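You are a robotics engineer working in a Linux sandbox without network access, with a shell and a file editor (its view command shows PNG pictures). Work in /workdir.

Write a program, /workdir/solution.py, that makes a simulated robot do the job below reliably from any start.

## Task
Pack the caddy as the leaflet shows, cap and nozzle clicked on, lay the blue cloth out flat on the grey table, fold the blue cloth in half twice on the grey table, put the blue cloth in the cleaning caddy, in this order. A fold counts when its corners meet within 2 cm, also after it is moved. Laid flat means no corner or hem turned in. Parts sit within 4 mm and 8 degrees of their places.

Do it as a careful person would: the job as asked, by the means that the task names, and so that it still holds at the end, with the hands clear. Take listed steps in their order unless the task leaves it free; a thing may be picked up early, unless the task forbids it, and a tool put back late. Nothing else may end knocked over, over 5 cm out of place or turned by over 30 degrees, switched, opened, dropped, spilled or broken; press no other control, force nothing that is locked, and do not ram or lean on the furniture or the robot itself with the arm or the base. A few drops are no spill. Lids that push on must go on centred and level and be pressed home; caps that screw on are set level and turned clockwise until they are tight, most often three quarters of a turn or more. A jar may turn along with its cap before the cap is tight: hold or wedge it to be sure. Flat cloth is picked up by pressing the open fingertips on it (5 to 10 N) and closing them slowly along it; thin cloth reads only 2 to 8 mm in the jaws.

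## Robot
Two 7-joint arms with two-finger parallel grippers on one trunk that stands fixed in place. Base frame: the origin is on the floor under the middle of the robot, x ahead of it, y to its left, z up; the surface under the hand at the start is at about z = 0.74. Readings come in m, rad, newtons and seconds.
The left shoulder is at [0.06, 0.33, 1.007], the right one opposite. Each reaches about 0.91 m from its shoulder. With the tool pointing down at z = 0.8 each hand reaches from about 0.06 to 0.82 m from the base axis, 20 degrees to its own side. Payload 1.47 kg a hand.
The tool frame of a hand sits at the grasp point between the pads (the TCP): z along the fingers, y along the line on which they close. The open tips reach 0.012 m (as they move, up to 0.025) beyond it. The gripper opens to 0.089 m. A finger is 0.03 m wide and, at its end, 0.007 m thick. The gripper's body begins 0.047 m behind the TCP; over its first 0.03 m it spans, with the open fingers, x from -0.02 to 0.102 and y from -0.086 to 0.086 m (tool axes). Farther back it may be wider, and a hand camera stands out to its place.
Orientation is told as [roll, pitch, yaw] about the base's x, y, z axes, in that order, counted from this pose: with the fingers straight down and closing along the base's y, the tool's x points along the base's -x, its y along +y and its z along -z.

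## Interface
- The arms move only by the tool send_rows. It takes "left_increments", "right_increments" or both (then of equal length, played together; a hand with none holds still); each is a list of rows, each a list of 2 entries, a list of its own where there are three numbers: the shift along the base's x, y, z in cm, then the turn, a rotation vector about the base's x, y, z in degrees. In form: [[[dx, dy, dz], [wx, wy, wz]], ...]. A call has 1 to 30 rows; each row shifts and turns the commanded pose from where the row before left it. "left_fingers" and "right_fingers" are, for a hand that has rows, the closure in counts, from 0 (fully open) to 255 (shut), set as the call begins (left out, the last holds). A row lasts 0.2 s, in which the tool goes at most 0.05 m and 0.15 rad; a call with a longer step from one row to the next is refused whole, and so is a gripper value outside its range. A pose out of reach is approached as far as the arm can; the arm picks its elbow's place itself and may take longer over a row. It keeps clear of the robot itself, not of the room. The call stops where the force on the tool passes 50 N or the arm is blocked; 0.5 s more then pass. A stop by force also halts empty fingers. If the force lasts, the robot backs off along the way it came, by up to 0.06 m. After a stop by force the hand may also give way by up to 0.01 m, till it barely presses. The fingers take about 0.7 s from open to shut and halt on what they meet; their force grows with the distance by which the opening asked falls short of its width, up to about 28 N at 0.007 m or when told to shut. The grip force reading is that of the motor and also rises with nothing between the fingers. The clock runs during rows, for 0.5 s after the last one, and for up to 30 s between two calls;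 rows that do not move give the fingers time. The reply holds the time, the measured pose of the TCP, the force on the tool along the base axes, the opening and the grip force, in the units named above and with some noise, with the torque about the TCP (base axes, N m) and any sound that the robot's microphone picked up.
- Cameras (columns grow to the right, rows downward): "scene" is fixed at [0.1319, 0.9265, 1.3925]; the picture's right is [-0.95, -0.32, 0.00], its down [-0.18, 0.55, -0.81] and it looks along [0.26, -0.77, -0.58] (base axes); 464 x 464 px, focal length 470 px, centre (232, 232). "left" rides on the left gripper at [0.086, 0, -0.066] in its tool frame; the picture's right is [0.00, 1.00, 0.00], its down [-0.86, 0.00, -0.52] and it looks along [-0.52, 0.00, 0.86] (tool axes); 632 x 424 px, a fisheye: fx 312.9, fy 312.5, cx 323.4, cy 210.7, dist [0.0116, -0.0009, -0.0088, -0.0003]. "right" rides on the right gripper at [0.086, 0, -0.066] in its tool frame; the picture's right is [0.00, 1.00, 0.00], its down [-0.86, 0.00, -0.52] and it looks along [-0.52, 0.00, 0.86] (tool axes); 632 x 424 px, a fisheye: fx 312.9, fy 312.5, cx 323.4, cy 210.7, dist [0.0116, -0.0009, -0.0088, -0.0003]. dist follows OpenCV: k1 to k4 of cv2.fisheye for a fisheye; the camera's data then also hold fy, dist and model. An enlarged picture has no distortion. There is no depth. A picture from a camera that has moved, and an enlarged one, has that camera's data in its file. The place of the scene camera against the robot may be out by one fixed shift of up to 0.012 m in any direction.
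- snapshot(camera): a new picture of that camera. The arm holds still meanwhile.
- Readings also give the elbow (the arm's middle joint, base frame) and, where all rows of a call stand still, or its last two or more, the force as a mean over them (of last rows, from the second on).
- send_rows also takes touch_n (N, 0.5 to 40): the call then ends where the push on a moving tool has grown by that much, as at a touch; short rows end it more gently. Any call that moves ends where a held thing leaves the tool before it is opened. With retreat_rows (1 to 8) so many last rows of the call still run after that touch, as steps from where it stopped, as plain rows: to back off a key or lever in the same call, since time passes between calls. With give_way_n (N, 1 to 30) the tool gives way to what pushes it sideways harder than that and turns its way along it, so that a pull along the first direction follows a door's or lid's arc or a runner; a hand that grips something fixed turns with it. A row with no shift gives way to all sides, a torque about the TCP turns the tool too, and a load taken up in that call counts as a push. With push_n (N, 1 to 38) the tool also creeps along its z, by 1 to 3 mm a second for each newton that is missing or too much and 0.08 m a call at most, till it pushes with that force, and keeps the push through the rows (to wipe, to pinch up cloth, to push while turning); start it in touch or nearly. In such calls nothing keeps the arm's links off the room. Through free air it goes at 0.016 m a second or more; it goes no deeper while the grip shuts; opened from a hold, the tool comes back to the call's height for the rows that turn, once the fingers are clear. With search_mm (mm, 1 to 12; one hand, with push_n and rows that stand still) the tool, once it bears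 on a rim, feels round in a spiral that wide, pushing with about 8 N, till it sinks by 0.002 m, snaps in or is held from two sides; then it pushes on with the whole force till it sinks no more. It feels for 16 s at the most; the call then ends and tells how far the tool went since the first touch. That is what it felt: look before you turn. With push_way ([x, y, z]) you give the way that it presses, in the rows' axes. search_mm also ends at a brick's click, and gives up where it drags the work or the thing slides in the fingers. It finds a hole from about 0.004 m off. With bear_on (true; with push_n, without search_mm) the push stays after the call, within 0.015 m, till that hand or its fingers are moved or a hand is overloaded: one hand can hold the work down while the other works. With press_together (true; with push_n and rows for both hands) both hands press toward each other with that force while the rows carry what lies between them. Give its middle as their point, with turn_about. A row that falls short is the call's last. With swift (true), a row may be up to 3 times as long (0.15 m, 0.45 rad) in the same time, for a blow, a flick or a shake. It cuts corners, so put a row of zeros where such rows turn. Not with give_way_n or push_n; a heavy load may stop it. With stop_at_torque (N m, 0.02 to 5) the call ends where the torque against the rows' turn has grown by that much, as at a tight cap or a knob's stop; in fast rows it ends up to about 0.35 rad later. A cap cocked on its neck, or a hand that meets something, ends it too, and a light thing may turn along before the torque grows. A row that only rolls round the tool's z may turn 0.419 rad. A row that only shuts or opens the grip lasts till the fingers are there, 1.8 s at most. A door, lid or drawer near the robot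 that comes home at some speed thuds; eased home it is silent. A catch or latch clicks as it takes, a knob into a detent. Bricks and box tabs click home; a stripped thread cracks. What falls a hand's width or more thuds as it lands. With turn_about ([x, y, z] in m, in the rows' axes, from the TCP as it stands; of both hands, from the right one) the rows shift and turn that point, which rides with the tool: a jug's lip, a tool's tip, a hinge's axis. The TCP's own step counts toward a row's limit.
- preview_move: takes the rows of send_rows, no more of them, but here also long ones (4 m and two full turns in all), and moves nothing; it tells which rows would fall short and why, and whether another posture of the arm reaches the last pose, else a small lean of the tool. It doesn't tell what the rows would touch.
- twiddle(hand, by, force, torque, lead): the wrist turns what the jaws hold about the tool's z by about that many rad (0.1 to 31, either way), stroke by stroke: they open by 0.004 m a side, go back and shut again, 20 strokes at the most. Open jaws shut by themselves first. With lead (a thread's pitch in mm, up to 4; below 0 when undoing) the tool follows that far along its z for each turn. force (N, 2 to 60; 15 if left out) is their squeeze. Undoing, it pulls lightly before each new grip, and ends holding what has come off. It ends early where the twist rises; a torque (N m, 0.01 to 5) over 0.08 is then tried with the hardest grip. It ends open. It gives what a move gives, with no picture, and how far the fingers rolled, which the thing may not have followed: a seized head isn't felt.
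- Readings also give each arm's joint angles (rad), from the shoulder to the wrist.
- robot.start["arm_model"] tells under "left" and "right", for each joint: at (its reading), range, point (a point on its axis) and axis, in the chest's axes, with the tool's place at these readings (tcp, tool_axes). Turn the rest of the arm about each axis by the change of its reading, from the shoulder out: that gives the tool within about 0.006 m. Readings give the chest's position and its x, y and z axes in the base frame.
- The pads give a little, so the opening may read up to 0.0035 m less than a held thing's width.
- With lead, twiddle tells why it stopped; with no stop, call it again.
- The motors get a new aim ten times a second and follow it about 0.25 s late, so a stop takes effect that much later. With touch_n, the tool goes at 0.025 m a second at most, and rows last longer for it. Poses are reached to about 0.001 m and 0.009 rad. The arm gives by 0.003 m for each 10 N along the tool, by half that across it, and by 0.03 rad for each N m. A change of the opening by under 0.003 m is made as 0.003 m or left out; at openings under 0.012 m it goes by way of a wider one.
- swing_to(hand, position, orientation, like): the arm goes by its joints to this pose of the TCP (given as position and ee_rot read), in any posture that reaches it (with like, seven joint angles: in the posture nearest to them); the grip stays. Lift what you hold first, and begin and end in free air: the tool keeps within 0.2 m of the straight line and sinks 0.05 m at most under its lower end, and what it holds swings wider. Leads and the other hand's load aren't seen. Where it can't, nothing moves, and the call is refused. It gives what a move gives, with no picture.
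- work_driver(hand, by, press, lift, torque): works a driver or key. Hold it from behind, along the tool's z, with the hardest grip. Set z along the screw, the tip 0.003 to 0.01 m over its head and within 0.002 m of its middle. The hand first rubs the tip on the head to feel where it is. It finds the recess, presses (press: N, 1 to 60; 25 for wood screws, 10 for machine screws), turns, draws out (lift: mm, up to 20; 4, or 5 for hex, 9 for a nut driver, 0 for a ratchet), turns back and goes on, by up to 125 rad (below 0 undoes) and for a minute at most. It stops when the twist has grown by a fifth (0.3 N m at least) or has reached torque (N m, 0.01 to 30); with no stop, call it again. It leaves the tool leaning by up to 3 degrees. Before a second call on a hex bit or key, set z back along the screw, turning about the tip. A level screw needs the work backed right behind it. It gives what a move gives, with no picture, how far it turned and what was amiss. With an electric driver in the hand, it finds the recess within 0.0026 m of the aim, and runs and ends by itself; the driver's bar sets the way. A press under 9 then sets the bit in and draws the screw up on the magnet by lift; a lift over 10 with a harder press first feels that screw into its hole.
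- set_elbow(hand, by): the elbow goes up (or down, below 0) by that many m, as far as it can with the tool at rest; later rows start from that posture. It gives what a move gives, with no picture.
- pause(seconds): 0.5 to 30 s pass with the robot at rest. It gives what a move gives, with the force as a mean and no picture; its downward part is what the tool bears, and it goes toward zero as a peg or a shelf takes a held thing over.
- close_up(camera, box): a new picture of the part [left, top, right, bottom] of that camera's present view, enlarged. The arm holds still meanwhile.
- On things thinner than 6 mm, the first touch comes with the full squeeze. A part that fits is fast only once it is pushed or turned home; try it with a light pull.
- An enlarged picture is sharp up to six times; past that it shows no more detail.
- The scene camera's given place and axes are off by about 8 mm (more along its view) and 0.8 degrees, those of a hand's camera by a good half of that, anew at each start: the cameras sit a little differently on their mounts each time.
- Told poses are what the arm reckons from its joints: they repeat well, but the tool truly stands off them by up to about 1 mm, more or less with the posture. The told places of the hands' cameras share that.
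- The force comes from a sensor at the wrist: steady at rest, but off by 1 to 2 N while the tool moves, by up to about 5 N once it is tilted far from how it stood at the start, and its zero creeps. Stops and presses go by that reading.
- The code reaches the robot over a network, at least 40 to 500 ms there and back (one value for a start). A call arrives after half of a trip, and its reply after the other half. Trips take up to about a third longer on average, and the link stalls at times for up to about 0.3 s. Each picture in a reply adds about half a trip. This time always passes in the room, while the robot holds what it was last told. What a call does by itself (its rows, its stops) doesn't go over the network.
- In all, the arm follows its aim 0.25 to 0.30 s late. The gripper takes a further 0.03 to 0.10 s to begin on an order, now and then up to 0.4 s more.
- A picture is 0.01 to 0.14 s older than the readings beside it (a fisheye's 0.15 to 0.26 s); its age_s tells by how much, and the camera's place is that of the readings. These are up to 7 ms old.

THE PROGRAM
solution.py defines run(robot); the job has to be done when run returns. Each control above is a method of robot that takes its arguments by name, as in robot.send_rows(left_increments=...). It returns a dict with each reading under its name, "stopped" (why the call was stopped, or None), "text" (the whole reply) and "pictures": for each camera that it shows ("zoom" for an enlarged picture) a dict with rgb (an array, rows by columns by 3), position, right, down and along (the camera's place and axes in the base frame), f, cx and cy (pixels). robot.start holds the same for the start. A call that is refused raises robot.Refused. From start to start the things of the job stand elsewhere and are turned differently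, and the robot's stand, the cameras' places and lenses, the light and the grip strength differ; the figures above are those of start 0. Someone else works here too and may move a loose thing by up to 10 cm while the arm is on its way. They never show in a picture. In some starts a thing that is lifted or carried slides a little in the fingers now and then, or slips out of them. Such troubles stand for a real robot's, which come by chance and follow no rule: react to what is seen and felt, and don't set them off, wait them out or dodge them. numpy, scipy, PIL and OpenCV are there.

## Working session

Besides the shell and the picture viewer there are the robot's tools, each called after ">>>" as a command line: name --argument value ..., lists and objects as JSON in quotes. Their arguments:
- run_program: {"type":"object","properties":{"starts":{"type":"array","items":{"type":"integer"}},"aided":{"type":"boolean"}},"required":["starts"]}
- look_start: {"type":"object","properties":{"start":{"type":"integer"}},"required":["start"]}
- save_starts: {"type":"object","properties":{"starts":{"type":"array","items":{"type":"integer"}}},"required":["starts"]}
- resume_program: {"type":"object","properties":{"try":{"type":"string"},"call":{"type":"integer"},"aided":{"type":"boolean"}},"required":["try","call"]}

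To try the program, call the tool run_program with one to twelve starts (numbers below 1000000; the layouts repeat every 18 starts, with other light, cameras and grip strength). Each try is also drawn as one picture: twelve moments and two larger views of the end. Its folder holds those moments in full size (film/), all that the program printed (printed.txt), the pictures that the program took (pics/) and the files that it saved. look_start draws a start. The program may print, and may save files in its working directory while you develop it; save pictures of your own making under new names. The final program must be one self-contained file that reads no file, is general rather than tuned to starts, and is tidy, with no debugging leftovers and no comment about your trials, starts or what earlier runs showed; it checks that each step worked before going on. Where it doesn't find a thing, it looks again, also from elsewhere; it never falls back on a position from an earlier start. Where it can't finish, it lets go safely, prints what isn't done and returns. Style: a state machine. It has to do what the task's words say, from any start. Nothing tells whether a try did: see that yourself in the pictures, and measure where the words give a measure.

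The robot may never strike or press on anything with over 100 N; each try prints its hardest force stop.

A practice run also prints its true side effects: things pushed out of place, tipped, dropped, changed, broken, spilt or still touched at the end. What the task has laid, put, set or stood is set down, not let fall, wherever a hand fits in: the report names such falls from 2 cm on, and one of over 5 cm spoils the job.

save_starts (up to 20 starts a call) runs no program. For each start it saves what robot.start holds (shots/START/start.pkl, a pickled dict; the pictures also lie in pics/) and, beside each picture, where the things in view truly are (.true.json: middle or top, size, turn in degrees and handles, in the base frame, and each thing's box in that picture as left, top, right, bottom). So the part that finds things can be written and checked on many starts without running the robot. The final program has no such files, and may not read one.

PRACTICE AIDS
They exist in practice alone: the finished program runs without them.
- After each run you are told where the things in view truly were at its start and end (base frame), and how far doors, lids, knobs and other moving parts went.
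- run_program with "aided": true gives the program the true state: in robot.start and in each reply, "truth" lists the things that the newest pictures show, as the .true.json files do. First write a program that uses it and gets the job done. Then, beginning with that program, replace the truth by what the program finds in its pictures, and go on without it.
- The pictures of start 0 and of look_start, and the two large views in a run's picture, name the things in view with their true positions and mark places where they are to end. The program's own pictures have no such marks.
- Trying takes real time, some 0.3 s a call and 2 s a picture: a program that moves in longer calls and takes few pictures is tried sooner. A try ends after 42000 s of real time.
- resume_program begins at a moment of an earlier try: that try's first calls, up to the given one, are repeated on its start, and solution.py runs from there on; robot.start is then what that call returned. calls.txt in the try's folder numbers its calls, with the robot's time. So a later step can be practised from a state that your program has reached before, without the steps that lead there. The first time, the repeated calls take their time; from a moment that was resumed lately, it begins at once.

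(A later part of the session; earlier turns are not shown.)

```bash
cd /workdir; cat src/a_base.py src/b_sight.py
```

```text
from collections import Counter
from dataclasses import dataclass, replace
from functools import cached_property
from itertools import product

import cv2
import numpy as np
from scipy.ndimage import gaussian_filter1d, maximum_filter1d
from scipy.spatial.transform import Rotation

HANDS = ("left", "right")
SIDE = {"left": 1, "right": -1}
UP = np.array([0.0, 0.0, 1.0])
TOOL_DOWN = np.diag([-1.0, 1.0, -1.0])
FULL_GAP = 0.0887
TABLE, BOARD_TOP, CADDY_TOP, HOLE_FLOOR = 0.74, 0.758, 0.769, 0.745
NEAR_EDGE, FAR_EDGE = 0.2, 0.78


# ---------------------------------------------------------------- geometry

def unit(v):
    v = np.asarray(v, float)
    return v / np.maximum(np.linalg.norm(v, axis=-1, keepdims=True), 1e-12)


def turn(rotvec):
    return cv2.Rodrigues(np.asarray(rotvec, float))[0]


def rotvec(matrix):
    return Rotation.from_matrix(matrix).as_rotvec()


def angle(a, b):
    return float(np.arccos(np.clip(unit(a) @ unit(b), -1.0, 1.0)))


def heading(azimuth):
    return np.array([np.cos(azimuth), np.sin(azimuth), 0.0])


def azimuth_of(v):
    return float(np.arctan2(v[1], v[0]))


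def at_height(point, z):
    return np.array([point[0], point[1], z])


def tool_axes(camera_side, lean=0.0):
    """Fingers down with the camera towards that azimuth; a positive lean lifts the camera."""
    x = heading(camera_side)
    return np.column_stack([x, np.cross(-UP, x), -UP]) @ turn([0.0, lean, 0.0])


def tip_length(gap):
    """How far the fingertips reach beyond the TCP at that opening."""
    return float(np.sqrt(0.055 ** 2 - (gap / 2 - 0.008) ** 2) - 0.0289)


def other(hand):
    return "left" if hand == "right" else "right"


# ---------------------------------------------------------------- the arms

class Arm:
    """Kinematics of one arm, from the model that the robot hands out; it works on many poses at once."""

    def __init__(self, start, hand):
        model = start["arm_model"][hand]
        chest, axes = np.array(start["chest position"]), np.array(start["chest axes"])
        self.zero = np.array(model["at"])
        self.points = np.array(model["point"]) @ axes + chest
        self.axes = unit(np.array(model["axis"]) @ axes)
        self.skews = np.cross(np.eye(3), self.axes[:, None])
        self.tcp = np.array(model["tcp"]) @ axes + chest
        self.tool = Rotation.from_matrix((np.array(model["tool_axes"]) @ axes).T).as_matrix()
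        self.shoulder = self.points[0]
        self.low, self.high = np.array(model["range"]).T
        self.low[[3, 5]], self.high[5] = (0.7, -1.2), 2.7

    def forward(self, q):
        R, t = np.tile(np.eye(3), (len(q), 1, 1)), np.zeros((len(q), 3))
        points, axes = np.empty((2, len(q), 7, 3))
        for i, skew in enumerate(self.skews):
            points[:, i], axes[:, i] = R @ self.points[i] + t, R @ self.axes[i]
            by = (q[:, i] - self.zero[i])[:, None, None]
            R = R @ (np.eye(3) + np.sin(by) * skew + (1 - np.cos(by)) * skew @ skew)
            t = points[:, i] - R @ self.points[i]
        return R @ self.tcp + t, R @ self.tool, points, axes

    def postures(self, p, R):
        """Joint angles for poses, with the elbow up and the wrist bent down; not a number where out of reach."""
        away = p - 0.25 * R[..., 2] - self.shoulder
        q = np.tile([0.0, 0.0, 0.0, 1.9, 0.0, 1.24, 0.0], (len(p), 1))
        q[:, 0] = np.arctan2(away[:, 1], away[:, 0])
        _, tool, _, axes = self.forward(q)
        across = unit(R[..., 1] - R[:, 2:, 1] * (R[..., 2] - UP) / np.minimum(R[:, 2:, 2] - 1, -0.1))
        q[:, 6] = np.arctan2((np.cross(tool[..., 1], across) * axes[:, 6]).sum(1), (tool[..., 1] * across).sum(1))
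        todo = np.flatnonzero(np.linalg.norm(away, axis=1) < 0.73)
        solved = np.zeros(len(p), bool)
        for _ in range(20):
            if not len(todo):
                break
            tcp, tool, points, axes = self.forward(q[todo])
            error = np.c_[p[todo] - tcp, 0.25 * rotvec(R[todo] @ tool.transpose(0, 2, 1)), -0.05 * q[todo, 2]]
            J = np.dstack([np.cross(axes, tcp[:, None] - points), 0.25 * axes, 0 * axes[..., :1]])
            J[:, 2, 6] = 0.05
            step = np.linalg.solve(J @ J.transpose(0, 2, 1) + 2e-4 * np.eye(7), J @ error[..., None])[..., 0]
            q[todo] += step * np.minimum(1.0, 0.6 / (np.abs(step).max(1, keepdims=True) + 1e-9))
            q[:, :6] = np.clip(q[:, :6], self.low[:6], self.high[:6])
            solved[todo] = np.abs(error[:, :6]).max(1) < 5e-4
            todo = todo[~solved[todo]]
        q[:, 6] = (q[:, 6] + np.pi) % (2 * np.pi) - np.pi
        return np.where(solved[:, None], q, np.nan)

    def posture(self, p, R):
        return self.postures(np.array([p], float), np.array([R]))[0]

    def track(self, q, path):
        """The postures that the arm passes through on rows, where it always moves its joints as little as it can."""
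        postures = [q]
        for (p, R), share in product(path, (0.5, 1.0)):
            tcp, tool, points, axes = (a[0] for a in self.forward(postures[-1][None]))
            J = np.c_[np.cross(axes, tcp - points), axes]
            error = share * np.r_[p - tcp, rotvec(R @ tool.T)]
            postures.append(postures[-1] + J @ np.linalg.solve(J.T @ J + 1e-4 * np.eye(6), error))
        return np.array(postures)

    def elbow(self, q):
        return self.forward(q[None])[2][0, 3]

    def spine(self, q):
        """Points along the arm from the shoulder to the hand."""
        joints = self.forward(np.nan_to_num(q))[2]
        return np.concatenate([np.linspace(joints[:, a], joints[:, b], 6, axis=1) for a, b in ((0, 3), (3, 5), (5, 6))], 1)

    def slack(self, q):
        """Room left in the tightest joint, in rad; below zero where the pose can't be held."""
        return np.nan_to_num(np.minimum(q - self.low, self.high - q).min(-1), nan=-1.0)


class Body:
    """Moves the two arms and keeps the newest readings."""

    STEP, TURN = 0.048, 0.145

    def __init__(self, robot):
        self.robot = robot
        self.reading = robot.start
        self.arms = {hand: Arm(robot.start, hand) for hand in HANDS}

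    def call(self, name, **arguments):
        reply = getattr(self.robot, name)(**arguments)
        if "left_position" in reply:
            self.reading = reply
        return reply

    def pose(self, hand):
        R = Rotation.from_euler("xyz", self.reading[hand + "_ee_rot"]).as_matrix() @ TOOL_DOWN
        return np.array(self.reading[hand + "_position"]), R

    def at(self, hand):
        return np.array(self.reading[hand + "_position"])

    def joints(self, hand):
        return np.array(self.reading[hand + "_joint angles"])

    def gap(self, hand):
        return self.reading[hand + "_finger_gap"]

    def grips(self, hand):
        return self.reading[hand + "_grip_force"] > 12

    def force(self, hand):
        return np.array(self.reading[hand + "_force"])

    def follow(self, paths, gaps=None, **options):
        """Plays lists of poses, a row each; gaps sets the jaws' openings as it begins."""
        count = max(len(path) for path in paths.values())
        rows = {}
        for hand, path in paths.items():
            poses = [self.pose(hand)] + list(path) + [path[-1]] * (count - len(path))
            rows[hand] = [[(100 * (b[0] - a[0])).tolist(), np.degrees(rotvec(b[1] @ a[1].T)).tolist()]
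                          for a, b in zip(poses, poses[1:])]
        for first in range(0, count, 30):
            arguments = {hand + "_increments": rows[hand][first:first + 30] for hand in rows}
            for hand, gap in (gaps or {}).items():
                arguments[hand + "_fingers"] = int(np.clip(round(255 * (1 - gap / FULL_GAP)), 0, 255))
            reply = self.call("send_rows", **arguments, **options)
            if reply["stopped"]:
                break
        return reply

    def line(self, start, end, count):
        swing = rotvec(end[1] @ start[1].T)
        return [(start[0] + s * (end[0] - start[0]), turn(s * swing) @ start[1])
                for s in np.arange(1, count + 1) / count]

    def rows_needed(self, start, end, step):
        return max(1, int(np.ceil(max(np.linalg.norm(end[0] - start[0]) / step,
                                      np.linalg.norm(rotvec(end[1] @ start[1].T)) / self.TURN))))

    def through(self, routes, step=STEP):
        """Rows along straight legs through the given poses, the hands keeping pace leg by leg."""
        paths = {hand: [] for hand in routes}
        last = {hand: self.pose(hand) for hand in routes}
        for leg in range(max(len(route) for route in routes.values())):
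            ends = {hand: route[min(leg, len(route) - 1)] for hand, route in routes.items()}
            ends = {hand: (np.asarray(p, float), last[hand][1] if R is None else R) for hand, (p, R) in ends.items()}
            count = max(self.rows_needed(last[hand], ends[hand], step) for hand in routes)
            for hand in routes:
                paths[hand] += self.line(last[hand], ends[hand], count)
            last = ends
        return paths

    def rows_along(self, hand, poses, step=STEP):
        """Rows at an even pace along a chain of poses, keeping its sharp corners."""
        poses = [self.pose(hand)] + poses
        path, kept = [], poses[0]
        for pose, after in zip(poses[1:], poses[2:] + [None]):
            straight = after is not None and angle(pose[0] - kept[0], after[0] - pose[0]) < 0.5
            if not (straight and self.rows_needed(kept, after, step) == 1) and not np.allclose(pose[0], kept[0], atol=1e-6):
                path, kept = path + self.line(kept, pose, self.rows_needed(kept, pose, step)), pose
        return path

    def move(self, hand, p, R=None, gap=None, step=STEP, **options):
        return self.follow(self.through({hand: [(p, R)]}, step), None if gap is None else {hand: gap}, **options)

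    def still(self, hands, rows, gaps=None, **options):
        return self.follow({hand: [self.pose(hand)] * rows for hand in hands}, gaps, **options)

    def way_round(self, hand, p, R, pieces=10):
        """Poses on the way to a pose that keep the joints off their stops."""
        arm, now = self.arms[hand], self.joints(hand)
        goal = arm.posture(p, R)
        if np.isnan(goal[0]):
            return self.line(self.pose(hand), (p, R), pieces)
        shares = np.arange(pieces + 1)[:, None] / pieces
        places, turns, _, _ = arm.forward(now + shares * (goal - now))
        places[:, 2] = self.at(hand)[2] + shares[:, 0] * (p[2] - self.at(hand)[2])
        return list(zip(places[1:-1], turns[1:-1])) + [(p, R)]

    def keeps_posture(self, hand, path):
        """Whether those rows leave the elbow up and the joints off their stops."""
        arm = self.arms[hand]
        passed, usual = arm.track(self.joints(hand), path), arm.posture(*path[-1])
        return np.isnan(usual[0]) or (np.abs(passed[4:, [0, 6]]).max(initial=0) < arm.high[0] - 0.02
                                      and arm.slack(passed[-1]) > min(0.15, arm.slack(usual) - 0.08)
                                      and arm.elbow(passed[-1])[2] > arm.elbow(usual)[2] - 0.1)

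    def swing(self, hand, p, R):
        """Goes by the joints into the usual posture for a pose, and tells whether the robot would."""
        like, orientation = self.arms[hand].posture(p, R), Rotation.from_matrix(R @ TOOL_DOWN).as_euler("xyz")
        try:
            return not np.isnan(like[0]) and not self.call("swing_to", hand=hand, position=np.asarray(p).tolist(),
                                                           orientation=orientation.tolist(), like=like.tolist())["stopped"]
        except self.robot.Refused:
            return False

    def is_at(self, hand, p, R, within=0.003):
        now, turned = self.pose(hand)
        return np.linalg.norm(now - p) < within and np.linalg.norm(rotvec(R @ turned.T)) < 12 * within


# ---------------------------------------------------------------- the cameras

class View:
    """A picture with the geometry of the camera that took it; the grey table reads 1 in each colour."""

    def __init__(self, picture, tool=None, mount=np.zeros(6), grey=np.ones(3), gap=FULL_GAP):
        self.rgb = cv2.GaussianBlur(np.float32(picture["rgb"]), (0, 0), 0.7) / np.float32(grey)
        self.origin = np.array(picture["position"], float)
        self.axes = np.array([picture["right"], picture["down"], picture["along"]], float)
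        self.centre = np.array([picture["cx"], picture["cy"]], float)
        self.focal = np.array([picture["f"], picture.get("fy", picture["f"])], float)
        self.fisheye = np.array(picture["dist"], float) if picture.get("model") == "fisheye" else None
        self.size = np.array(self.rgb.shape[1::-1])
        self.tool, self.gap = tool, gap
        if tool is not None:
            self.origin = self.origin + tool[1] @ mount[:3]
            self.axes = self.axes @ turn(tool[1] @ mount[3:]).T

    def bend(self, theta):
        return theta * np.polyval(np.r_[self.fisheye[::-1], 1.0], theta ** 2)

    def pixels(self, points):
        q = (np.asarray(points, float) - self.origin) @ self.axes.T
        if self.fisheye is None:
            flat = q[..., :2] / np.maximum(q[..., 2:], 1e-3)
        else:
            radius = np.maximum(np.linalg.norm(q[..., :2], axis=-1, keepdims=True), 1e-9)
            flat = q[..., :2] / radius * self.bend(np.minimum(np.arctan2(radius, q[..., 2:]), 1.45))
        return self.centre + self.focal * flat

    def rays(self, pixels):
        flat = (np.asarray(pixels, float) - self.centre) / self.focal
        if self.fisheye is not None:
            radius = np.maximum(np.linalg.norm(flat, axis=-1, keepdims=True), 1e-9)
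            theta = radius.copy()
            for _ in range(4):
                theta += radius - self.bend(theta)
            flat = flat / radius * np.tan(np.minimum(theta, 1.5))
        return unit(np.concatenate([flat, np.ones_like(flat[..., :1])], axis=-1) @ self.axes)

    def on_level(self, pixels, z):
        rays = self.rays(pixels)
        return self.origin + rays * ((z - self.origin[2]) / np.minimum(rays[..., 2:], -1e-3))

    def sample(self, image, points):
        """The image's values where the points appear; not a number outside the picture."""
        pixels = np.float32(self.pixels(points))
        grid = pixels.reshape(-1, pixels.shape[-2], 2)
        values = cv2.remap(np.float32(image), grid[..., 0], grid[..., 1], cv2.INTER_LINEAR,
                           borderMode=cv2.BORDER_CONSTANT, borderValue=[np.nan] * 4)
        return values.reshape(pixels.shape[:-1] + image.shape[2:])

    def grain(self, point):
        """The width of a pixel at that point."""
        return float(np.linalg.norm(point - self.origin) / self.focal[0])

    @cached_property
    def hsv(self):
        return cv2.cvtColor(self.rgb, cv2.COLOR_RGB2HSV)

    def coloured(self, name):
        hue, saturation, value = cv2.split(self.hsv)
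        metre = self.focal[0] / max(self.origin[2] - 0.8, 0.08)
        if name == "dark":
            around = cv2.morphologyEx(value, cv2.MORPH_CLOSE, np.ones((int(0.035 * metre),) * 2))
            limit = 0.52 * np.minimum(around, 1.15 * np.median(value[self.on_table | (value > 0.5)]))
            return (value < limit) & (saturation * value < 0.09) & self.on_table
        if name == "white":
            around = cv2.morphologyEx(value, cv2.MORPH_OPEN, np.ones((int(0.04 * metre),) * 2))
            warm = (hue > 15) & (hue < 65) & (saturation > 0.08) & (value > 0.6)
            return (saturation < 0.24) & (warm | (value > 1.2 * np.maximum(around, 0.85)))
        (low, high), (pale, strong) = COLOURS[name]
        return ((hue - low) % 360 < high - low) & (saturation > pale) & (saturation < strong) & (value > 0.15)

    @cached_property
    def on_table(self):
        """Where the picture looks at the part of the table that the job is done on."""
        coarse = np.dstack(np.meshgrid(*(np.arange(1.5, length, 4) for length in self.size)))
        x, y, _ = cv2.split(cv2.resize(np.float32(self.on_level(coarse, TABLE)), tuple(self.size)))
        return (x > NEAR_EDGE + 0.002) & (x < FAR_EDGE) & (np.abs(y) < 0.72)

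    @cached_property
    def fingers(self):
        """Where the hand's own fingers and body stand in the picture."""
        mask = np.zeros(self.rgb.shape[:2], np.uint8)
        if self.tool is None:
            return mask > 0
        tip, inner = tip_length(self.gap), self.gap / 2
        boxes = [((inner, inner + 0.009), (tip - 0.042, tip)), ((inner, inner + 0.036), (tip - 0.075, tip - 0.04))]
        for side, (ys, zs) in product((-1, 1), boxes):
            corners = np.array(list(product((-0.016, 0.016), side * np.array(ys), zs)))
            pixels = self.pixels(self.tool[0] + corners @ self.tool[1].T)
            cv2.fillConvexPoly(mask, cv2.convexHull(np.int32(np.clip(pixels, -5000, 5000))), 1)
        return mask > 0


COLOURS = {"green": ((105, 158), (0.17, 1.1)), "red": ((-12, 14), (0.5, 1.1)), "blue": ((203, 235), (0.3, 1.1)),
           "tan": ((27, 46), (0.2, 0.44)), "wood": ((22, 64), (0.3, 0.75)), "yellow": ((37, 52), (0.72, 1.1))}


def table_grey(view):
    """The colour that the bare table has in a picture taken from above it."""
    rgb = view.rgb[40:260, 120:-120].reshape(-1, 3)
    plain = rgb[(rgb.min(1) > 0.74 * rgb.max(1)) & (rgb.max(1) > 60)]
    chroma = plain / plain.sum(1, keepdims=True)
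    off = np.linalg.norm(chroma - np.median(chroma, 0), axis=1)
    return np.median(plain[off <= np.median(off)], 0)


def across_view(view, points, tangents, outward):
    """Normals of edges as the camera sees them, to the side of outward."""
    normals = unit(np.cross(tangents, points - view.origin))
    return normals * np.sign((normals * outward).sum(-1, keepdims=True))


def edge_offsets(view, image, points, normals, reach):
    """How far along each normal the image falls most steeply, and by how much over three pixels."""
    grain = view.grain(points.mean(0))
    count = int(np.clip(2 * reach / grain, 8, 60))
    steps = np.linspace(-reach, reach, count + 1)
    probes = points[:, None] + steps[:, None] * normals[:, None]
    half = max(1.5 * grain, reach / count) * normals[:, None]
    fall = np.nan_to_num(view.sample(image, probes - half) - view.sample(image, probes + half))
    best = (fall * (1 - 0.4 * (steps / reach) ** 2)).argmax(1)
    rows, inner = np.arange(len(points)), np.clip(best, 1, count - 1)
    before, peak, after = fall[rows, inner - 1], fall[rows, inner], fall[rows, inner + 1]
    fine = np.clip((before - after) / np.minimum(2 * (before - 2 * peak + after), -1e-6), -1, 1)
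    return steps[inner] + fine * (steps[1] - steps[0]), np.where(best == inner, peak, 0.0)


def edge_equations(view, image, points, normals, pivot, reach, contrast=0.06):
    """Linear equations for the shift and turn that take a model's edges onto the picture's."""
    offsets, fall = edge_offsets(view, image, points, normals, reach)
    rays = unit(points + offsets[:, None] * normals - view.origin)
    planes = unit(normals - (normals * rays).sum(1, keepdims=True) * rays)
    rows = np.c_[planes, np.cross(points - pivot, planes)]
    return rows, ((view.origin - points) * planes).sum(1), np.clip(fall / contrast - 1, 0, 1)


def robust_solution(rows, misses, trust, scale, prior_rows, prior_misses):
    """Least squares that sets far misses aside; the priors are in units of their own spread."""
    step = np.zeros(rows.shape[1])
    for width in (4, 2, 1, 1, 1):
        weights = trust / (1 + ((misses - rows @ step) / (width * scale)) ** 2) ** 2 / (3 * scale) ** 2
        step = np.linalg.solve(rows.T @ (weights[:, None] * rows) + prior_rows.T @ prior_rows,
                               rows.T @ (weights * misses) + prior_rows.T @ prior_misses)
    return step, float((trust * (np.abs(misses - rows @ step) < 2 * scale)).mean())


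def finger_edges():
    """Points on the open fingers' outline in the tool frame, with the edges' directions and outsides."""
    edges = [((15, 51.7, -3), (15, 51.7, 8), (0, 1, 0)), ((15, 52.8, -26), (15, 52.8, -8), (0, 1, 0)),
             ((15, 47, 11.1), (15, 50.2, 11.1), (0, 0, 1)), ((-11, 44.35, 11.7), (9, 44.35, 11.7), (0, 0, 1)),
             ((-15.1, 44.35, -18), (-15.1, 44.35, 7), (-1, 0, 0))]
    rows = np.concatenate([np.c_[np.linspace(a, b, 10) / 1000, [np.subtract(b, a)] * 10, [n] * 10]
                           for a, b, n in edges])
    return np.split(np.r_[rows, rows * np.tile([1, -1, 1], 3)], 3, axis=1)


def rough_mount(view):
    """The camera's shift on its mount, from where the dark fingers stand in a whole picture."""
    p, R = view.tool
    points, tangents, outward = (a[::2] @ R.T for a in finger_edges())
    band = 0.0012 * across_view(view, p + points, tangents, outward)
    light = np.minimum(view.rgb.max(2), 0.6)
    shifts = np.array(list(product(np.arange(-0.018, 0.0181, 0.0015), repeat=3)))
    places = p + points - (shifts @ R.T)[:, None]
    contrast = np.nan_to_num(view.sample(light, places + band) - view.sample(light, places - band))
    return np.r_[shifts[np.minimum(contrast, 0.25).sum(1).argmax()], np.zeros(3)]


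def fine_mount(pictures, tool, mount, grey):
    """The camera's shift and turn on its mount, from enlarged pictures of the open fingers."""
    p, R = tool
    points, tangents, outward = (a @ R.T for a in finger_edges())
    spread, blur, met = np.r_[[0.02] * 3, [0.007] * 3, 0.0001], 0.0, 0.0
    for reach in (0.003, 0.002, 0.001, 0.0006, 0.0005):
        parts = []
        for picture in pictures:
            view = View(picture, tool, mount, grey)
            normals = across_view(view, p + points, tangents, outward)
            parts.append(edge_equations(view, -view.rgb.max(2), p + points, normals, view.origin, reach))
        rows, misses, trust = (np.concatenate(column) for column in zip(*parts))
        rows = np.c_[-rows[:, :3] @ R, -rows[:, 3:] @ R, np.ones(len(rows))]
        step, met = robust_solution(rows, misses - blur, trust, reach / 8, np.diag(1 / spread),
                                    -np.r_[mount, blur] / spread)
        mount, blur = mount + step[:6], blur + step[6]
    return mount, met * len(pictures)


class Cameras:
    """The two hand cameras, with what has been learnt about how they sit and what colour they give."""

    def __init__(self, body):
        self.body, self.mounts, self.greys, self.lenses = body, {}, {}, {}

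    def calibrate(self, hand):
        """Needs open fingers over the table; gives the whole view that it began with."""
        picture, tool = self.picture(hand), self.body.pose(hand)
        grey = table_grey(View(picture))
        mount = rough_mount(View(picture, tool, grey=grey))
        self.lenses[hand] = View(picture, tool, mount, grey)
        fingers = np.split(tool[0] + finger_edges()[0] @ tool[1].T, 2)
        mount, met = fine_mount([self.picture(hand, finger, 0.004) for finger in fingers], tool, mount, grey)
        self.mounts[hand], self.greys[hand], self.lenses[hand] = mount, grey, View(picture, tool, mount, grey)
        return self.lenses[hand], met

    def picture(self, hand, points=None, margin=0.0):
        """The whole picture, or an enlarged one of those points with a margin round them."""
        if points is not None:
            lens, (p, R) = self.lenses[hand], self.body.pose(hand)
            points = lens.tool[0] + (np.reshape(points, (-1, 3)) - p) @ R @ lens.tool[1].T
            pixels = np.clip(lens.pixels(points), 0, lens.size)
            half = max(np.ptp(pixels, axis=0).max() / 2 + margin / lens.grain(points.mean(0)), 45)
            if half < lens.size[1] / 2:
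                middle = np.clip((pixels.min(0) + pixels.max(0)) / 2, half, lens.size - half)
                box = [int(edge) for edge in np.r_[middle - half, middle - half] + [0, 0, int(2 * half), int(2 * half)]]
                return self.body.call("close_up", camera=hand, box=box)["pictures"]["zoom"]
        return self.body.call("snapshot", camera=hand)["pictures"][hand]

    def look(self, hand, points=None, margin=0.02):
        return View(self.picture(hand, points, margin), self.body.pose(hand), self.mounts[hand], self.greys[hand],
                    self.body.gap(hand))
```

```bash
cd /workdir; sed -n 278,385p src/f_cloth.py; cat t/ed.py; cat t/vs.py; cat lc.sh lg.sh; cat exp/rs.py exp/r51.py
```

```text
    routes = {hand: [] for hand in HANDS}
    for share, (hand, side) in product(np.linspace(0, 1, 7)[1:], SIDE.items()):
        half = np.interp(share, (0, 1), np.linalg.norm(spans, axis=1)) * heading(azimuth_of(spans[0]) + share * swing)
        R = turn(share * rotvec(ends[hand][1] @ starts[hand][1].T)) @ starts[hand][1]
        routes[hand].append((middles[0] + share * (middles[1] - middles[0]) + side * half, R))
    return routes


def hoisting(poses, hem):
    """Routes from the table up to where the cloth hangs before it is laid out."""
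    lifted = {hand: (p + 0.05 * UP, R) for hand, (p, R) in poses.items()}
    return {hand: [lifted[hand]] + route for hand, route in wheeling(lifted, hem.poses(*LAYING[0])).items()}


def peeling(poses, centre, strip):
    """Routes that peel the flat cloth off the table by a hem, and bring it to where it hangs before the first fold."""
    span = poses["left"][0] - poses["right"][0]
    line, half = unit(at_height(span, 0)), np.linalg.norm(span) / 2
    lifted = Hem(centre, line, np.cross(UP, line), half)
    rising = lifted.routes([(0.07, 1.0), (0.04, HANG + 0.01)])
    turning = wheeling({hand: route[-1] for hand, route in rising.items()}, replace(strip, half=half).poses(*HALVING[0]))
    return {hand: [(p + 0.03 * UP, R)] + rising[hand] + turning[hand] for hand, (p, R) in poses.items()}


def by_tip(tip, R, gap, side):
    """The tool's place when the end of the pad on that side is at the tip."""
    return tip - tip_length(gap) * R[:, 2] - gap / 2 * R[:, 1] * np.sign(R[:, 1] @ side)


def side_by_side(corner, end, open_side):
    """For each hand, its place on the end of a strip and its camera's direction, away from the other hand."""
    first = "left" if open_side[1] > 0 else "right"
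    return {first: (corner - TAKE_FROM_SIDE * open_side, open_side),
            other(first): (corner - (TAKE_FROM_SIDE + TAKE_APART) * open_side, -open_side)}


def under_edge(x, y, z, lean=30, gap=0.08):
    """The right hand's pose, leaning over the table's edge by so many degrees, with the end of its lower pad at that place."""
    R = turn([0, -np.radians(lean), 0]) @ tool_axes(-np.pi / 2)
    return by_tip(np.array([x, y, z]), R, gap, -heading(0)), R


class ClothPlanner:
    """Chooses where on the table the cloth is handled, and from which side."""

    def __init__(self, body, room):
        self.arms, self.room = body.arms, room
        heights = room.heights(with_cloth=False)
        self.obstacles = Obstacles(heights)
        bare = np.uint8((heights < TABLE + 0.004) & (GRID[..., 0] < FAR_EDGE - 0.05))
        self.free = CELL * (cv2.distanceTransform(bare, cv2.DIST_L2, 5) - cv2.distanceTransform(1 - bare, cv2.DIST_L2, 5))

    def has_room(self, p, R, gap):
        """For each pose, whether the hand keeps clear of what stands on the table."""
        fingers, rest = hand_shape(0.0, gap)
        return ((self.obstacles.clearance(p + 0.004 * UP, R, fingers, 0.0025) > 0)
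                & (self.obstacles.clearance(p, R, rest, 0.008) > 0))

    def free_run(self, p, R, shifts):
        """How many of those shifts, from the first on, a hand that is open to pinch can make."""
        return int(np.r_[self.has_room(p + shifts, np.array([R] * len(shifts)), 0.04), False].argmin())

    def ease(self, options, gap=0.05, apart=0.0):
        """For each option, a route for each hand in it: the joints' slack, less where a hand comes too near something
        or the arms too near each other; below zero it can't be done."""
        eases, spines = [], []
        for hand in options[0]:
            p, R = (np.array(column) for column in zip(*(pose for option in options for pose in option[hand])))
            q = self.arms[hand].postures(p, R)
            ease = np.where(self.has_room(p, R, gap), np.minimum(self.arms[hand].slack(q), 0.3), -0.5).reshape(len(options), -1)
            wraps = (np.abs(np.diff(q[:, 6].reshape(ease.shape), axis=1)) > np.pi).any(1)
            eases.append(np.where(wraps, -0.5, ease.min(1)))
            spines.append(self.arms[hand].spine(q))
        if len(spines) == 2:
            distances = np.linalg.norm(spines[0][:, :, None] - spines[1][:, None], axis=-1)
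            eases.append(8 * (distances.reshape(len(options), -1).min(1) - apart))
        return np.min(eases, axis=0)

    def room_for(self, points):
        return float(look_up(self.free, points).min())

    def flat_place(self, way):
        """Where to lay the cloth, away from the robot (1) or towards it (-1), and how much room it has there."""
        hems = [Hem(np.array([x, y, TABLE]), heading(yaw + np.pi / 2), way * heading(yaw)) for x, y, yaw in
                product(np.arange(0.43, 0.545, 0.01), np.arange(-0.13, 0.17, 0.005), np.radians(range(-24, 25, 6)))]
        rooms = np.array([self.room_for(hem.border(-0.19, 0.18)) for hem in hems])
        merits = np.minimum(rooms, 0.035) - [0.08 * abs(hem.middle[0] - 0.46) + 0.03 * abs(hem.middle[1])
                                             + 0.015 * abs(hem.line[0]) for hem in hems]
        best = np.argsort(-merits)[:60]
        eases = self.ease([hems[i].routes(LAYING[::2] + [(0.185, 0.804)]) for i in best])
        i = best[np.argmax(merits[best] + 0.04 * eases - (eases < 0.03))]
        return hems[i], rooms[i]

    def strip_place(self):
        """Where the open side of the once folded cloth is to lie, so that the hands can then work side by side on it
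        and push it to where the right hand can reach under the table's edge."""
        hems = []
        for x, y, turned in product(np.arange(0.41, 0.48, 0.015), np.arange(-0.09, 0.15, 0.015), np.radians(range(66, 85, 3))):
            out = -heading(turned)
            hems.append(Hem(np.array([x, y, TABLE]) + CLOTH_SIDE / 4 * out, heading(turned + np.pi / 2), out))
        exits = np.array([hem.middle + (NEAR_EDGE - hem.middle[0]) / hem.line[0] * hem.line for hem in hems])
        rooms = np.array([self.room_for(np.r_[hem.border(-0.2, 0.05), np.linspace(point, point - 0.19 * hem.out, 10)])
                          for hem, point in zip(hems, exits)])
        merits = 8 * np.minimum(rooms, 0.03) - 5 * np.maximum(-0.04 - exits[:, 1], 0)
        best = np.argsort(-merits, kind="stable")[:max((merits > 0.12).sum(), 30)]
        hems = [hems[i] for i in best]
        halving = self.ease([hem.routes(HALVING[:1] + HALVING[4::2] + [(0.01, 0.81)]) for hem in hems], apart=0.15)
        quartering = self.ease([{hand: [(at_height(place + along * hem.line, z), tool_axes(azimuth_of(camera)))
def sub(f,a,b,n=1):
    s=open(f).read(); assert s.count(a)>=1,(f,a); open(f,'w').write(s.replace(a,b) if n==0 else s.replace(a,b,n))
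def func(f,name,new):
    """replace a def (method or function) by new text"""
    import re
    s=open(f).read(); m=re.search(r'^( *)def %s\('%name,s,re.M); assert m,(f,name); ind=len(m.group(1)); lines=s[m.start():].split('\n'); k=1
    while k<len(lines) and (not lines[k].strip() or len(lines[k])-len(lines[k].lstrip())>ind): k+=1
    while not lines[k-1].strip(): k-=1
    open(f,'w').write(s[:m.start()]+new.strip('\n')+'\n'+'\n'.join(lines[k:]))
A,B,C,D,E,F,G,H=['/workdir/src/'+n+'.py' for n in('a_base','b_sight','c_parts','d_room','e_plan','f_cloth','g_pack','h_fold')]
exec(open('/workdir/t/ld.py').read())
# vs.py cols size run:n,n ...
cols,size=int(sys.argv[1]),int(sys.argv[2]); ims=[]
for a in sys.argv[3:]:
    run,ns=a.split(':'); V=views(run); keys=sorted(V)
    for n in ns.split(','):
        n=int(n); n=keys[n] if n<0 else n
        if n not in V: print('no',n,keys); continue
        v,T=V[n]; im=plain(v,size); k=size/max(v.size)
        for i,c in enumerate(T.get('blue cloth',{}).get('own_corners',[])):
            q=v.pixels(c)*k; cv2.circle(im,(int(q[0]),int(q[1])),2,(0,0,255),-1); cv2.putText(im,str(i),(int(q[0])+3,int(q[1])-3),0,.4,(0,255,255))
        ims.append(label(im,run[4:].replace('start','')+':%d'%n))
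tile(ims,cols)
#!/bin/bash
# lc.sh run [from] [lines] [cols]
sed -n "/${2:-AFTER_PACKING}/,\$p" runs/$1/log.txt | grep -v "slab\|calib\|the force on the tool changed" | head -${3:-70} | sed -E 's/ real=[0-9]+//; s/, /,/g; s/ +/ /g; s/(0\.[0-9]{3})[0-9]/\1/g' | cut -c1-${4:-170}
#!/bin/bash
# lg.sh run from_regex [count]
grep -v "parts \|slab\|calib\|the force on the tool changed" runs/$1/log.txt | sed -n "/$2/,\$p" | head -${3:-40} | sed -E 's/ real=[0-9]+//; s/ +/ /g; s/(0\.[0-9]{3})[0-9]/\1/g' | cut -c1-${4:-190}
def restore(robot,run,cls):
    d='/workdir/runs/%s/'%run; V=pickle.load(open(d+'views.pkl','rb')); calls=pickle.load(open(d+'calls.pkl','rb'))
    if 'arm_model' not in robot.start: robot.start['arm_model']=pickle.load(open('/workdir/shots/0/start.pkl','rb'))['arm_model']
    robot.start.setdefault('pictures',{})['scene']=robot.snapshot(camera='scene')['pictures']['scene']
    j=cls(robot); _LAST[0]=robot.start
    for n,h,tool,gap,m,g,T in V: j.cameras.mounts[h],j.cameras.greys[h]=m,g
    for h in HANDS: j.cameras.lenses[h]=View(j.cameras.picture(h),j.body.pose(h),j.cameras.mounts[h],j.cameras.greys[h])
    for c in calls:
        for slab,name in((CADDY,'cleaning caddy'),(BOARD,'parts board')):
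            t=truth(name,c[3]) if c[3].get('truth') else None
            if t and slab not in j.room.slabs: j.room.lay(Laid(slab,at_height(t['centre'],slab.top),np.radians(t['yaw'])))
    j.cloth_centre=at_height(truth('blue cloth')['centre'],TABLE); j.room.cloth_top=TABLE+.03; j.t0=j.body.reading['time_s']
    return j
def pack_virtual(j):
    for q in PARTS: j.room.parts[q]=seat_of(q,j.room); j.room.packed.add(q)
def experiment(robot):
    j=restore(robot,'045_start%d'%START,Folder); del j.t0
    for q in PARTS[:4]:
        t=truth(TN[q],robot.start); j.room.parts[q]=seat_of(q,j.room); j.room.packed.add(q)
    t=truth('cleaning caddy',robot.start)
    if t: j.room.lay(Laid(CADDY,at_height(t['centre'],.769),np.radians(t['yaw'])))
    j.part=NOZZLE; LIMIT[:]=[900,70,4]
    if START==51:
        j.room.parts[NOZZLE]=seat_of(NOZZLE,j.room); j.trip=Transfer('right',GRIPS[NOZZLE][0],None,None,None,True,0)
        drive2(j,j.press_home,'after_packing')
    else: drive2(j,j.find_part,'after_packing')
```

```bash
cd /workdir; awk '/AFTER_PACKING/{f=1} f' runs/049_start29/log.txt | cut -c1-260
```

```text
#145 t=325 real=493 AFTER_PACKING gaps 88.5 88.8 apart 1034 open 0.25 top 71 C [[395, 85, 1], [307, 3, 1], [332, -136, 1], [456, 43, 1]]
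#145 t=325 real=493 FIND_CORNERS gaps 88.5 88.8 apart 1034 open 0.25 top 71 C [[395, 85, 1], [307, 3, 1], [332, -136, 1], [456, 43, 1]]
      slab tan True [ 0.4491 -0.4646  0.769 ] 334 0.84
      slab wood True [0.4201 0.2953 0.758 ] 99 0.88
      choose take_hem [('r', 'C2[-2  0] s0.70', ''), ('l', '-- s0.71', 'P')] out 0 [460   0] #150 top 0.45/1 -- C2; 0.43/1 -- C2; 0.42/1 -- C2;
#150 t=332 real=510 TAKE_HEM gaps 88.5 88.8 apart 300 open 0.25 top 71 C [[395, 85, 1], [307, 3, 1], [332, -136, 1], [456, 43, 1]]
      holds [('r', 88.8, 1.0458)]
      pinch right C2[0 0] s0.00 #152
      holds [('r', 2.5, 0.7665)]
      holds [('r', 2.5, 0.7916)]
      holds [('l', 88.5, 1.0466)]
      pinch left -- s-0.62 #158
      holds [('l', 2.5, 0.7659)]
#161 t=354 real=600 HANG_CLOTH gaps 2.5 2.5 apart 166 open 0.25 top 68 C [[401, 84, 1], [306, 6, 1], [295, -117, 26], [481, 4, 32]]
   #163 send_rows STOP stopped in row 2 (right hand): the force on the tool changed by as much as was asked; the commanded pose now l
#163 t=360 real=651 DRAW_OUT gaps 2.5 2.5 apart 249 open 0.09 top 371 C [[268, 139, 28], [222, -110, 37], [228, -140, 355], [228, 189, 350]]
#165 t=366 real=698 CHECK_FLAT gaps 50.4 50.1 apart 245 open 0.97 top 14 C [[284, 188, 1], [288, -157, 1], [635, -176, 1], [633, 166, 2]]
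      slab tan True [ 0.4494 -0.4638  0.7689] 334 1.00
      quad len [345 346 352 346] dents [4 3 4 8] tips [7 4 6 6] ['C3[-10   3]', 'C0[-6 -3]', 'C1[-5 -4]', 'C2[-1 -1]'] #168
#168 t=371 real=705 FIND_CORNERS gaps 88.5 88.8 apart 470 open 0.97 top 14 C [[284, 188, 1], [288, -157, 1], [635, -176, 1], [633, 166, 2]]
      slab tan True [ 0.4488 -0.464   0.769 ] 334 0.81
      slab wood True [0.4238 0.296  0.758 ] 99 0.88
      choose take_hem [('l', 'C3[-4 -1] s0.50', ''), ('r', 'C0[-1 -1] s0.80', '')] out -180 [470   0] #173 top 2.04/1 C0 C3; 1.88/-1 C3 C0; 1.77/1 C2 C1;
#173 t=376 real=720 TAKE_HEM gaps 88.5 88.8 apart 300 open 0.97 top 14 C [[284, 188, 1], [288, -157, 1], [635, -176, 1], [633, 166, 2]]
      holds [('l', 88.5, 1.0462)]
      holds [('r', 88.8, 1.0461)]
   #174 send_rows TEXT right hand out of reach, approached as far as the arm can: row 9 (row 9: the arm would meet the other arm; short by 0.013 m and 0.017 rad)
      NOT ARRIVED left [-170.4  -16.4  111.4] q [ 0.607 -0.305 -0.11   2.405 -0.103  0.824 -0.745] want [ 0.3121  0.4646  0.      1.7351 -0.      0.942  -2.9635]
      NOT ARRIVED right [ 49.4 -89.2  51. ] q [ 0.26   0.101  0.688  2.159 -0.005  0.763  1.038] want [ 1.1236  0.3973 -0.      1.8381 -0.      0.9063  1.2124]
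#174 t=385 real=726 FIND_CORNERS gaps 40.0 40.3 apart 121 open 0.97 top 14 C [[284, 188, 1], [288, -157, 1], [635, -176, 1], [633, 166, 2]]
      slab tan True [ 0.4491 -0.464   0.769 ] 334 0.81
      slab wood True [0.4203 0.2953 0.758 ] 99 0.88
      choose take_hem [('l', 'C1[-2  1] s0.29', ''), ('r', 'C2[-2  1] s0.86', '')] out -180 [470   0] #181 top 1.63/-1 C1 C2; 1.56/1 C2 C1; 1.18/1 C0 C3;
#181 t=390 real=743 TAKE_HEM gaps 88.5 88.8 apart 300 open 0.97 top 14 C [[284, 188, 1], [288, -157, 1], [635, -176, 1], [633, 166, 2]]
      holds [('l', 88.5, 1.0466)]
      holds [('r', 88.8, 1.0467)]
   #182 send_rows TEXT left hand out of reach, approached as far as the arm can: row 10 (row 10: the arm would meet the other arm; short by 0.007 m and 0.0 rad)
      NOT ARRIVED left [33.8 53.4 35.2] q [ 0.504  0.171  0.49   2.091 -0.089  0.833  0.969] want [ 1.0912  0.3335  0.0005  1.933  -0.0002  0.8752  0.9582]
      NOT ARRIVED right [-161.9   36.8  104.8] q [ 0.574 -0.206 -0.068  2.32  -0.08   0.848 -0.803] want [ 0.2974  0.4741 -0.      1.7202 -0.      0.9473 -2.8585]
#182 t=398 real=748 FIND_CORNERS gaps 40.0 41.7 apart 136 open 0.97 top 14 C [[284, 188, 1], [288, -157, 1], [635, -176, 1], [633, 166, 2]]
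      slab tan True [ 0.4488 -0.464   0.769 ] 334 0.80
      slab wood True [0.424 0.296 0.758] 99 0.88
      choose take_hem [('l', 'C3[-4  0] s0.48', ''), ('r', 'C0[ 0 -1] s0.83', '')] out -180 [470   0] #189 top 1.14/1 C0 C3; 1.07/-1 C3 C0; 0.79/1 C2 C1;
#189 t=403 real=765 TAKE_HEM gaps 88.5 88.8 apart 299 open 0.97 top 14 C [[284, 188, 1], [288, -157, 1], [635, -176, 1], [633, 166, 2]]
      holds [('l', 88.5, 1.0465)]
      holds [('r', 88.8, 1.0468)]
   #190 send_rows TEXT right hand out of reach, approached as far as the arm can: row 9 (row 9: the arm would meet the other arm; short by 0.013 m and 0.017 rad)
      NOT ARRIVED left [-168.3  -13.7  112. ] q [ 0.7   -0.304 -0.194  2.395 -0.176  0.838 -0.682] want [ 0.3122  0.4648  0.      1.7348 -0.      0.9421 -2.9552]
      NOT ARRIVED right [ 48.  -89.6  50.9] q [ 0.435  0.093  0.52   2.152 -0.016  0.777  1.051] want [ 1.1227  0.3975 -0.      1.8377 -0.      0.9064  1.1978]
#190 t=411 real=770 FIND_CORNERS gaps 40.9 40.0 apart 125 open 0.97 top 14 C [[284, 188, 1], [288, -157, 1], [635, -176, 1], [633, 166, 2]]
      slab tan True [ 0.449  -0.4643  0.769 ] 334 0.85
      slab wood True [0.4204 0.2956 0.758 ] 99 0.88
      choose take_hem [('l', 'C1[-1  1] s0.16', ''), ('r', 'C2[-2  1] s0.85', '')] out -180 [470   0] #197 top 0.68/1 C2 C1; 0.66/-1 C1 C2; 0.41/1 C2 --;
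#197 t=417 real=789 TAKE_HEM gaps 88.5 88.8 apart 299 open 0.97 top 14 C [[284, 188, 1], [288, -157, 1], [635, -176, 1], [633, 166, 2]]
      holds [('l', 88.5, 1.046)]
      holds [('r', 88.8, 1.0465)]
   #198 send_rows TEXT left hand out of reach, approached as far as the arm can: row 10 (row 10: the arm would meet the other arm; short by 0.014 m and 0.017 rad)
      NOT ARRIVED left [31.8 56.9 37.3] q [ 0.62   0.145  0.374  2.105 -0.079  0.834  0.951] want [ 1.0905  0.3329  0.0004  1.934  -0.0002  0.8748  0.9514]
      NOT ARRIVED right [-158.8   37.1  106.6] q [ 0.689 -0.202 -0.168  2.309 -0.147  0.855 -0.733] want [ 0.297   0.4739 -0.      1.7205 -0.      0.9472 -2.8579]
#198 t=426 real=794 FIND_CORNERS gaps 40.0 40.3 apart 140 open 0.97 top 14 C [[284, 188, 1], [288, -157, 1], [635, -176, 1], [633, 166, 2]]
      slab tan True [ 0.4491 -0.464   0.769 ] 334 0.80
      slab wood True [0.4204 0.2956 0.758 ] 99 0.88
      choose take_hem [('l', 'C0[-2 -1] s0.76', ''), ('r', '-- s0.86', 'P')] out 0 [460   0] #204 top 0.40/1 C0 C3; 0.33/1 C2 --; 0.33/1 C2 --;
#204 t=430 real=809 TAKE_HEM gaps 88.8 88.8 apart 296 open 0.97 top 14 C [[284, 188, 1], [288, -157, 1], [635, -176, 1], [633, 166, 2]]
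      holds [('l', 88.8, 1.0463)]
      holds [('r', 88.8, 1.049)]
      pinch left C0[-1 -1] s0.41 #206
      pinch right -- s0.79 #207
      holds [('l', 2.5, 0.7661)]
      holds [('r', 2.5, 0.7658)]
#210 t=444 real=831 HANG_CLOTH gaps 2.5 2.5 apart 262 open 0.93 top 18 C [[285, 171, 2], [292, -143, 1], [636, -162, 1], [622, 183, 1]]
   #212 send_rows STOP stopped in row 1 (left hand): the force on the tool changed by as much as was asked; the commanded pose now li
#212 t=450 real=874 DRAW_OUT gaps 2.5 2.5 apart 272 open 0.07 top 368 C [[226, 151, 353], [217, 131, 37], [233, -192, 26], [270, -158, 357]]
#214 t=457 real=923 CHECK_FLAT gaps 50.4 50.4 apart 267 open 0.98 top 7 C [[636, 168, 1], [290, 156, 1], [281, -190, 1], [634, -181, 2]]
      slab tan True [ 0.4493 -0.4636  0.7688] 334 0.99
      quad len [349 347 354 352] dents [3 6 1 1] tips [4 7 3 2] ['C0[-6  2]', 'C1[-9  0]', 'C2[-5  0]', 'C3[-4 -1]'] #217
#217 t=461 real=930 FIRST_FOLD gaps 88.8 88.8 apart 470 open 0.98 top 7 C [[636, 168, 1], [290, 156, 1], [281, -190, 1], [634, -181, 2]]
      strip [0.4699 0.0295 0.74  ] turn 75
      lift side -88 skew 15
      holds [('l', 88.8, 1.1395)]
      holds [('r', 88.8, 1.0591)]
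      pinch left C2[-1  0] s0.25 #219
      pinch right C3[-1  0] s-0.14 #220
      holds [('l', 2.5, 0.7659)]
      holds [('r', 2.5, 0.766)]
#224 t=478 real=986 LAY_HALF gaps 2.5 2.5 apart 315 open 0.07 top 372 C [[602, -185, 37], [289, -63, 39], [261, -72, 356], [601, -166, 362]]
      holds [('l', 2.5, 0.8451), ('r', 2.5, 0.8455)]
      square C1[-1  0] s0.53 blunt 0 96 C [[638, -93, 5], [306, -4, 1], [310, 107, 80], [651, 14, 88]] #227
      square C0[-2 -2] s0.80 blunt 0 96 C [[638, -93, 5], [306, -4, 1], [310, 107, 80], [651, 14, 88]] #228
#228 t=484 real=1032 CLOSE_FIRST_FOLD gaps 2.5 2.5 apart 316 open 0.54 top 96 C [[638, -93, 5], [306, -4, 1], [310, 107, 80], [651, 14, 88]]
#230 t=488 real=1054 CHECK_FIRST_FOLD gaps 50.4 50.1 apart 316 open 0.51 top 17 MISS 3 8 [2 2 1] [-7  5  0]
      slab tan True [ 0.4493 -0.4635  0.7688] 334 0.99
      quad len [173 354 177 355] dents [ 1 10  1  5] tips [ 9 12  3  4] ['--', 'C2[-5 -9]', 'C0[-3 -2]', '--'] #233
#233 t=494 real=1062 SECOND_FOLD gaps 88.8 88.8 apart 504 open 0.51 top 17 MISS 3 8 [2 2 1] [-7  5  0]
      holds [('l', 12.9, 0.7661), ('r', 5.3, 0.7667)]
#240 t=509 real=1129 CLOSE_SECOND_FOLD gaps 12.9 5.3 apart 126 open 0.45 top 31 MISS 24 8 [ 2 12 21] [-7  5  0]
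      square C2[-6 -2] s-1.71 blunt 6 100 MISS 24 9 [ 4 13 20] [-7  6  0] #242
#245 t=519 real=1200 CHECK_SECOND_FOLD gaps 29.7 29.7 apart 247 open 0.26 top 36 SPREAD xy 24 3d 28 [[2, 1, 25], [0, -1, 0], [-10, -9, 1], [7, 8, 17]] at [308 -13 741]
      slab tan True [ 0.4493 -0.4638  0.7689] 334 0.99
      quad len [173 175 180 181] dents [1 2 1 1] tips [3 3 3 1] ['--', '--', 'C2[-4 -2]', '--'] #248
#248 t=525 real=1209 PUSH_TO_EDGE gaps 88.5 88.8 apart 523 open 0.26 top 36 SPREAD xy 24 3d 28 [[2, 1, 25], [0, -1, 0], [-10, -9, 1], [7, 8, 17]] at [308 -13 741]
      overhang [208 -10] expected [205  -8] tip [ 0  8 -1] C [[221, 6, 763], [218, 3, 741], [208, -5, 741], [213, 11, 745]] #254
      overhang [184  -6] expected [181  -5] tip [0 6 1] C [[196, 11, 763], [193, 7, 741], [184, -1, 741], [187, 15, 745]] #256
      overhang [184  -6] expected [181  -6] tip [0 5 0] C [[195, 11, 764], [191, 7, 741], [184, -3, 740], [185, 15, 746]] #258
      overhang [180  -5] expected [181  -5] tip [0 6 0] C [[191, 12, 765], [187, 8, 740], [184, -1, 740], [181, 15, 746]] #260
#260 t=545 real=1281 TAKE_FOLDED gaps 88.5 80.1 apart 161 open 0.25 top 36 SPREAD xy 16 3d 29 [[5, 3, 25], [1, -1, 0], [-2, -10, 0], [-5, 6, 6]] at [186   8 740]
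      holds [('r', 3.9, 0.837)]
#268 t=558 real=1397 HOIST_FOLDED gaps 88.5 3.9 apart 163 open 0.21 top 105 SPREAD xy 16 3d 22 [[0, 2, 14], [7, 0, 0], [-2, -9, 13], [-4, 7, 18]] at [226  24 828]
#270 t=564 real=1450 STOW_FOLDED gaps 88.5 3.9 apart 331 open 0.11 top 423 SPREAD xy 16 3d 23 [[2, 2, 14], [-1, 0, 0], [-1, -9, 16], [1, 7, 22]] at [ 313   24 1141]
      stow way -71 own [ 1. -1.] cam 18 ease 0.27
      holds [('r', 3.9, 1.1501)]
      confirm True 0.85 [ 0.4485 -0.464   0.769 ] [0.45, -0.466, 0.755]
#276 t=582 real=1587 CHECK_STOWED gaps 88.5 35.3 apart 971 open 0.26 top 41 SPREAD xy 18 3d 26 [[-5, 8, 19], [7, -6, 0], [8, -6, 14], [-10, 2, 20]] at [ 458 -634  752]
      change_posture right [ 0.3745 -0.4962  1.0194] [-0.565 -0.66  -0.021  2.566  0.222  0.953 -0.688]
#280 t=587 real=1594 FINISH gaps 88.5 88.8 apart 828 open 0.26 top 41 SPREAD xy 18 3d 26 [[-5, 8, 19], [7, -6, 0], [8, -6, 14], [-10, 2, 20]] at [ 458 -634  752]
```

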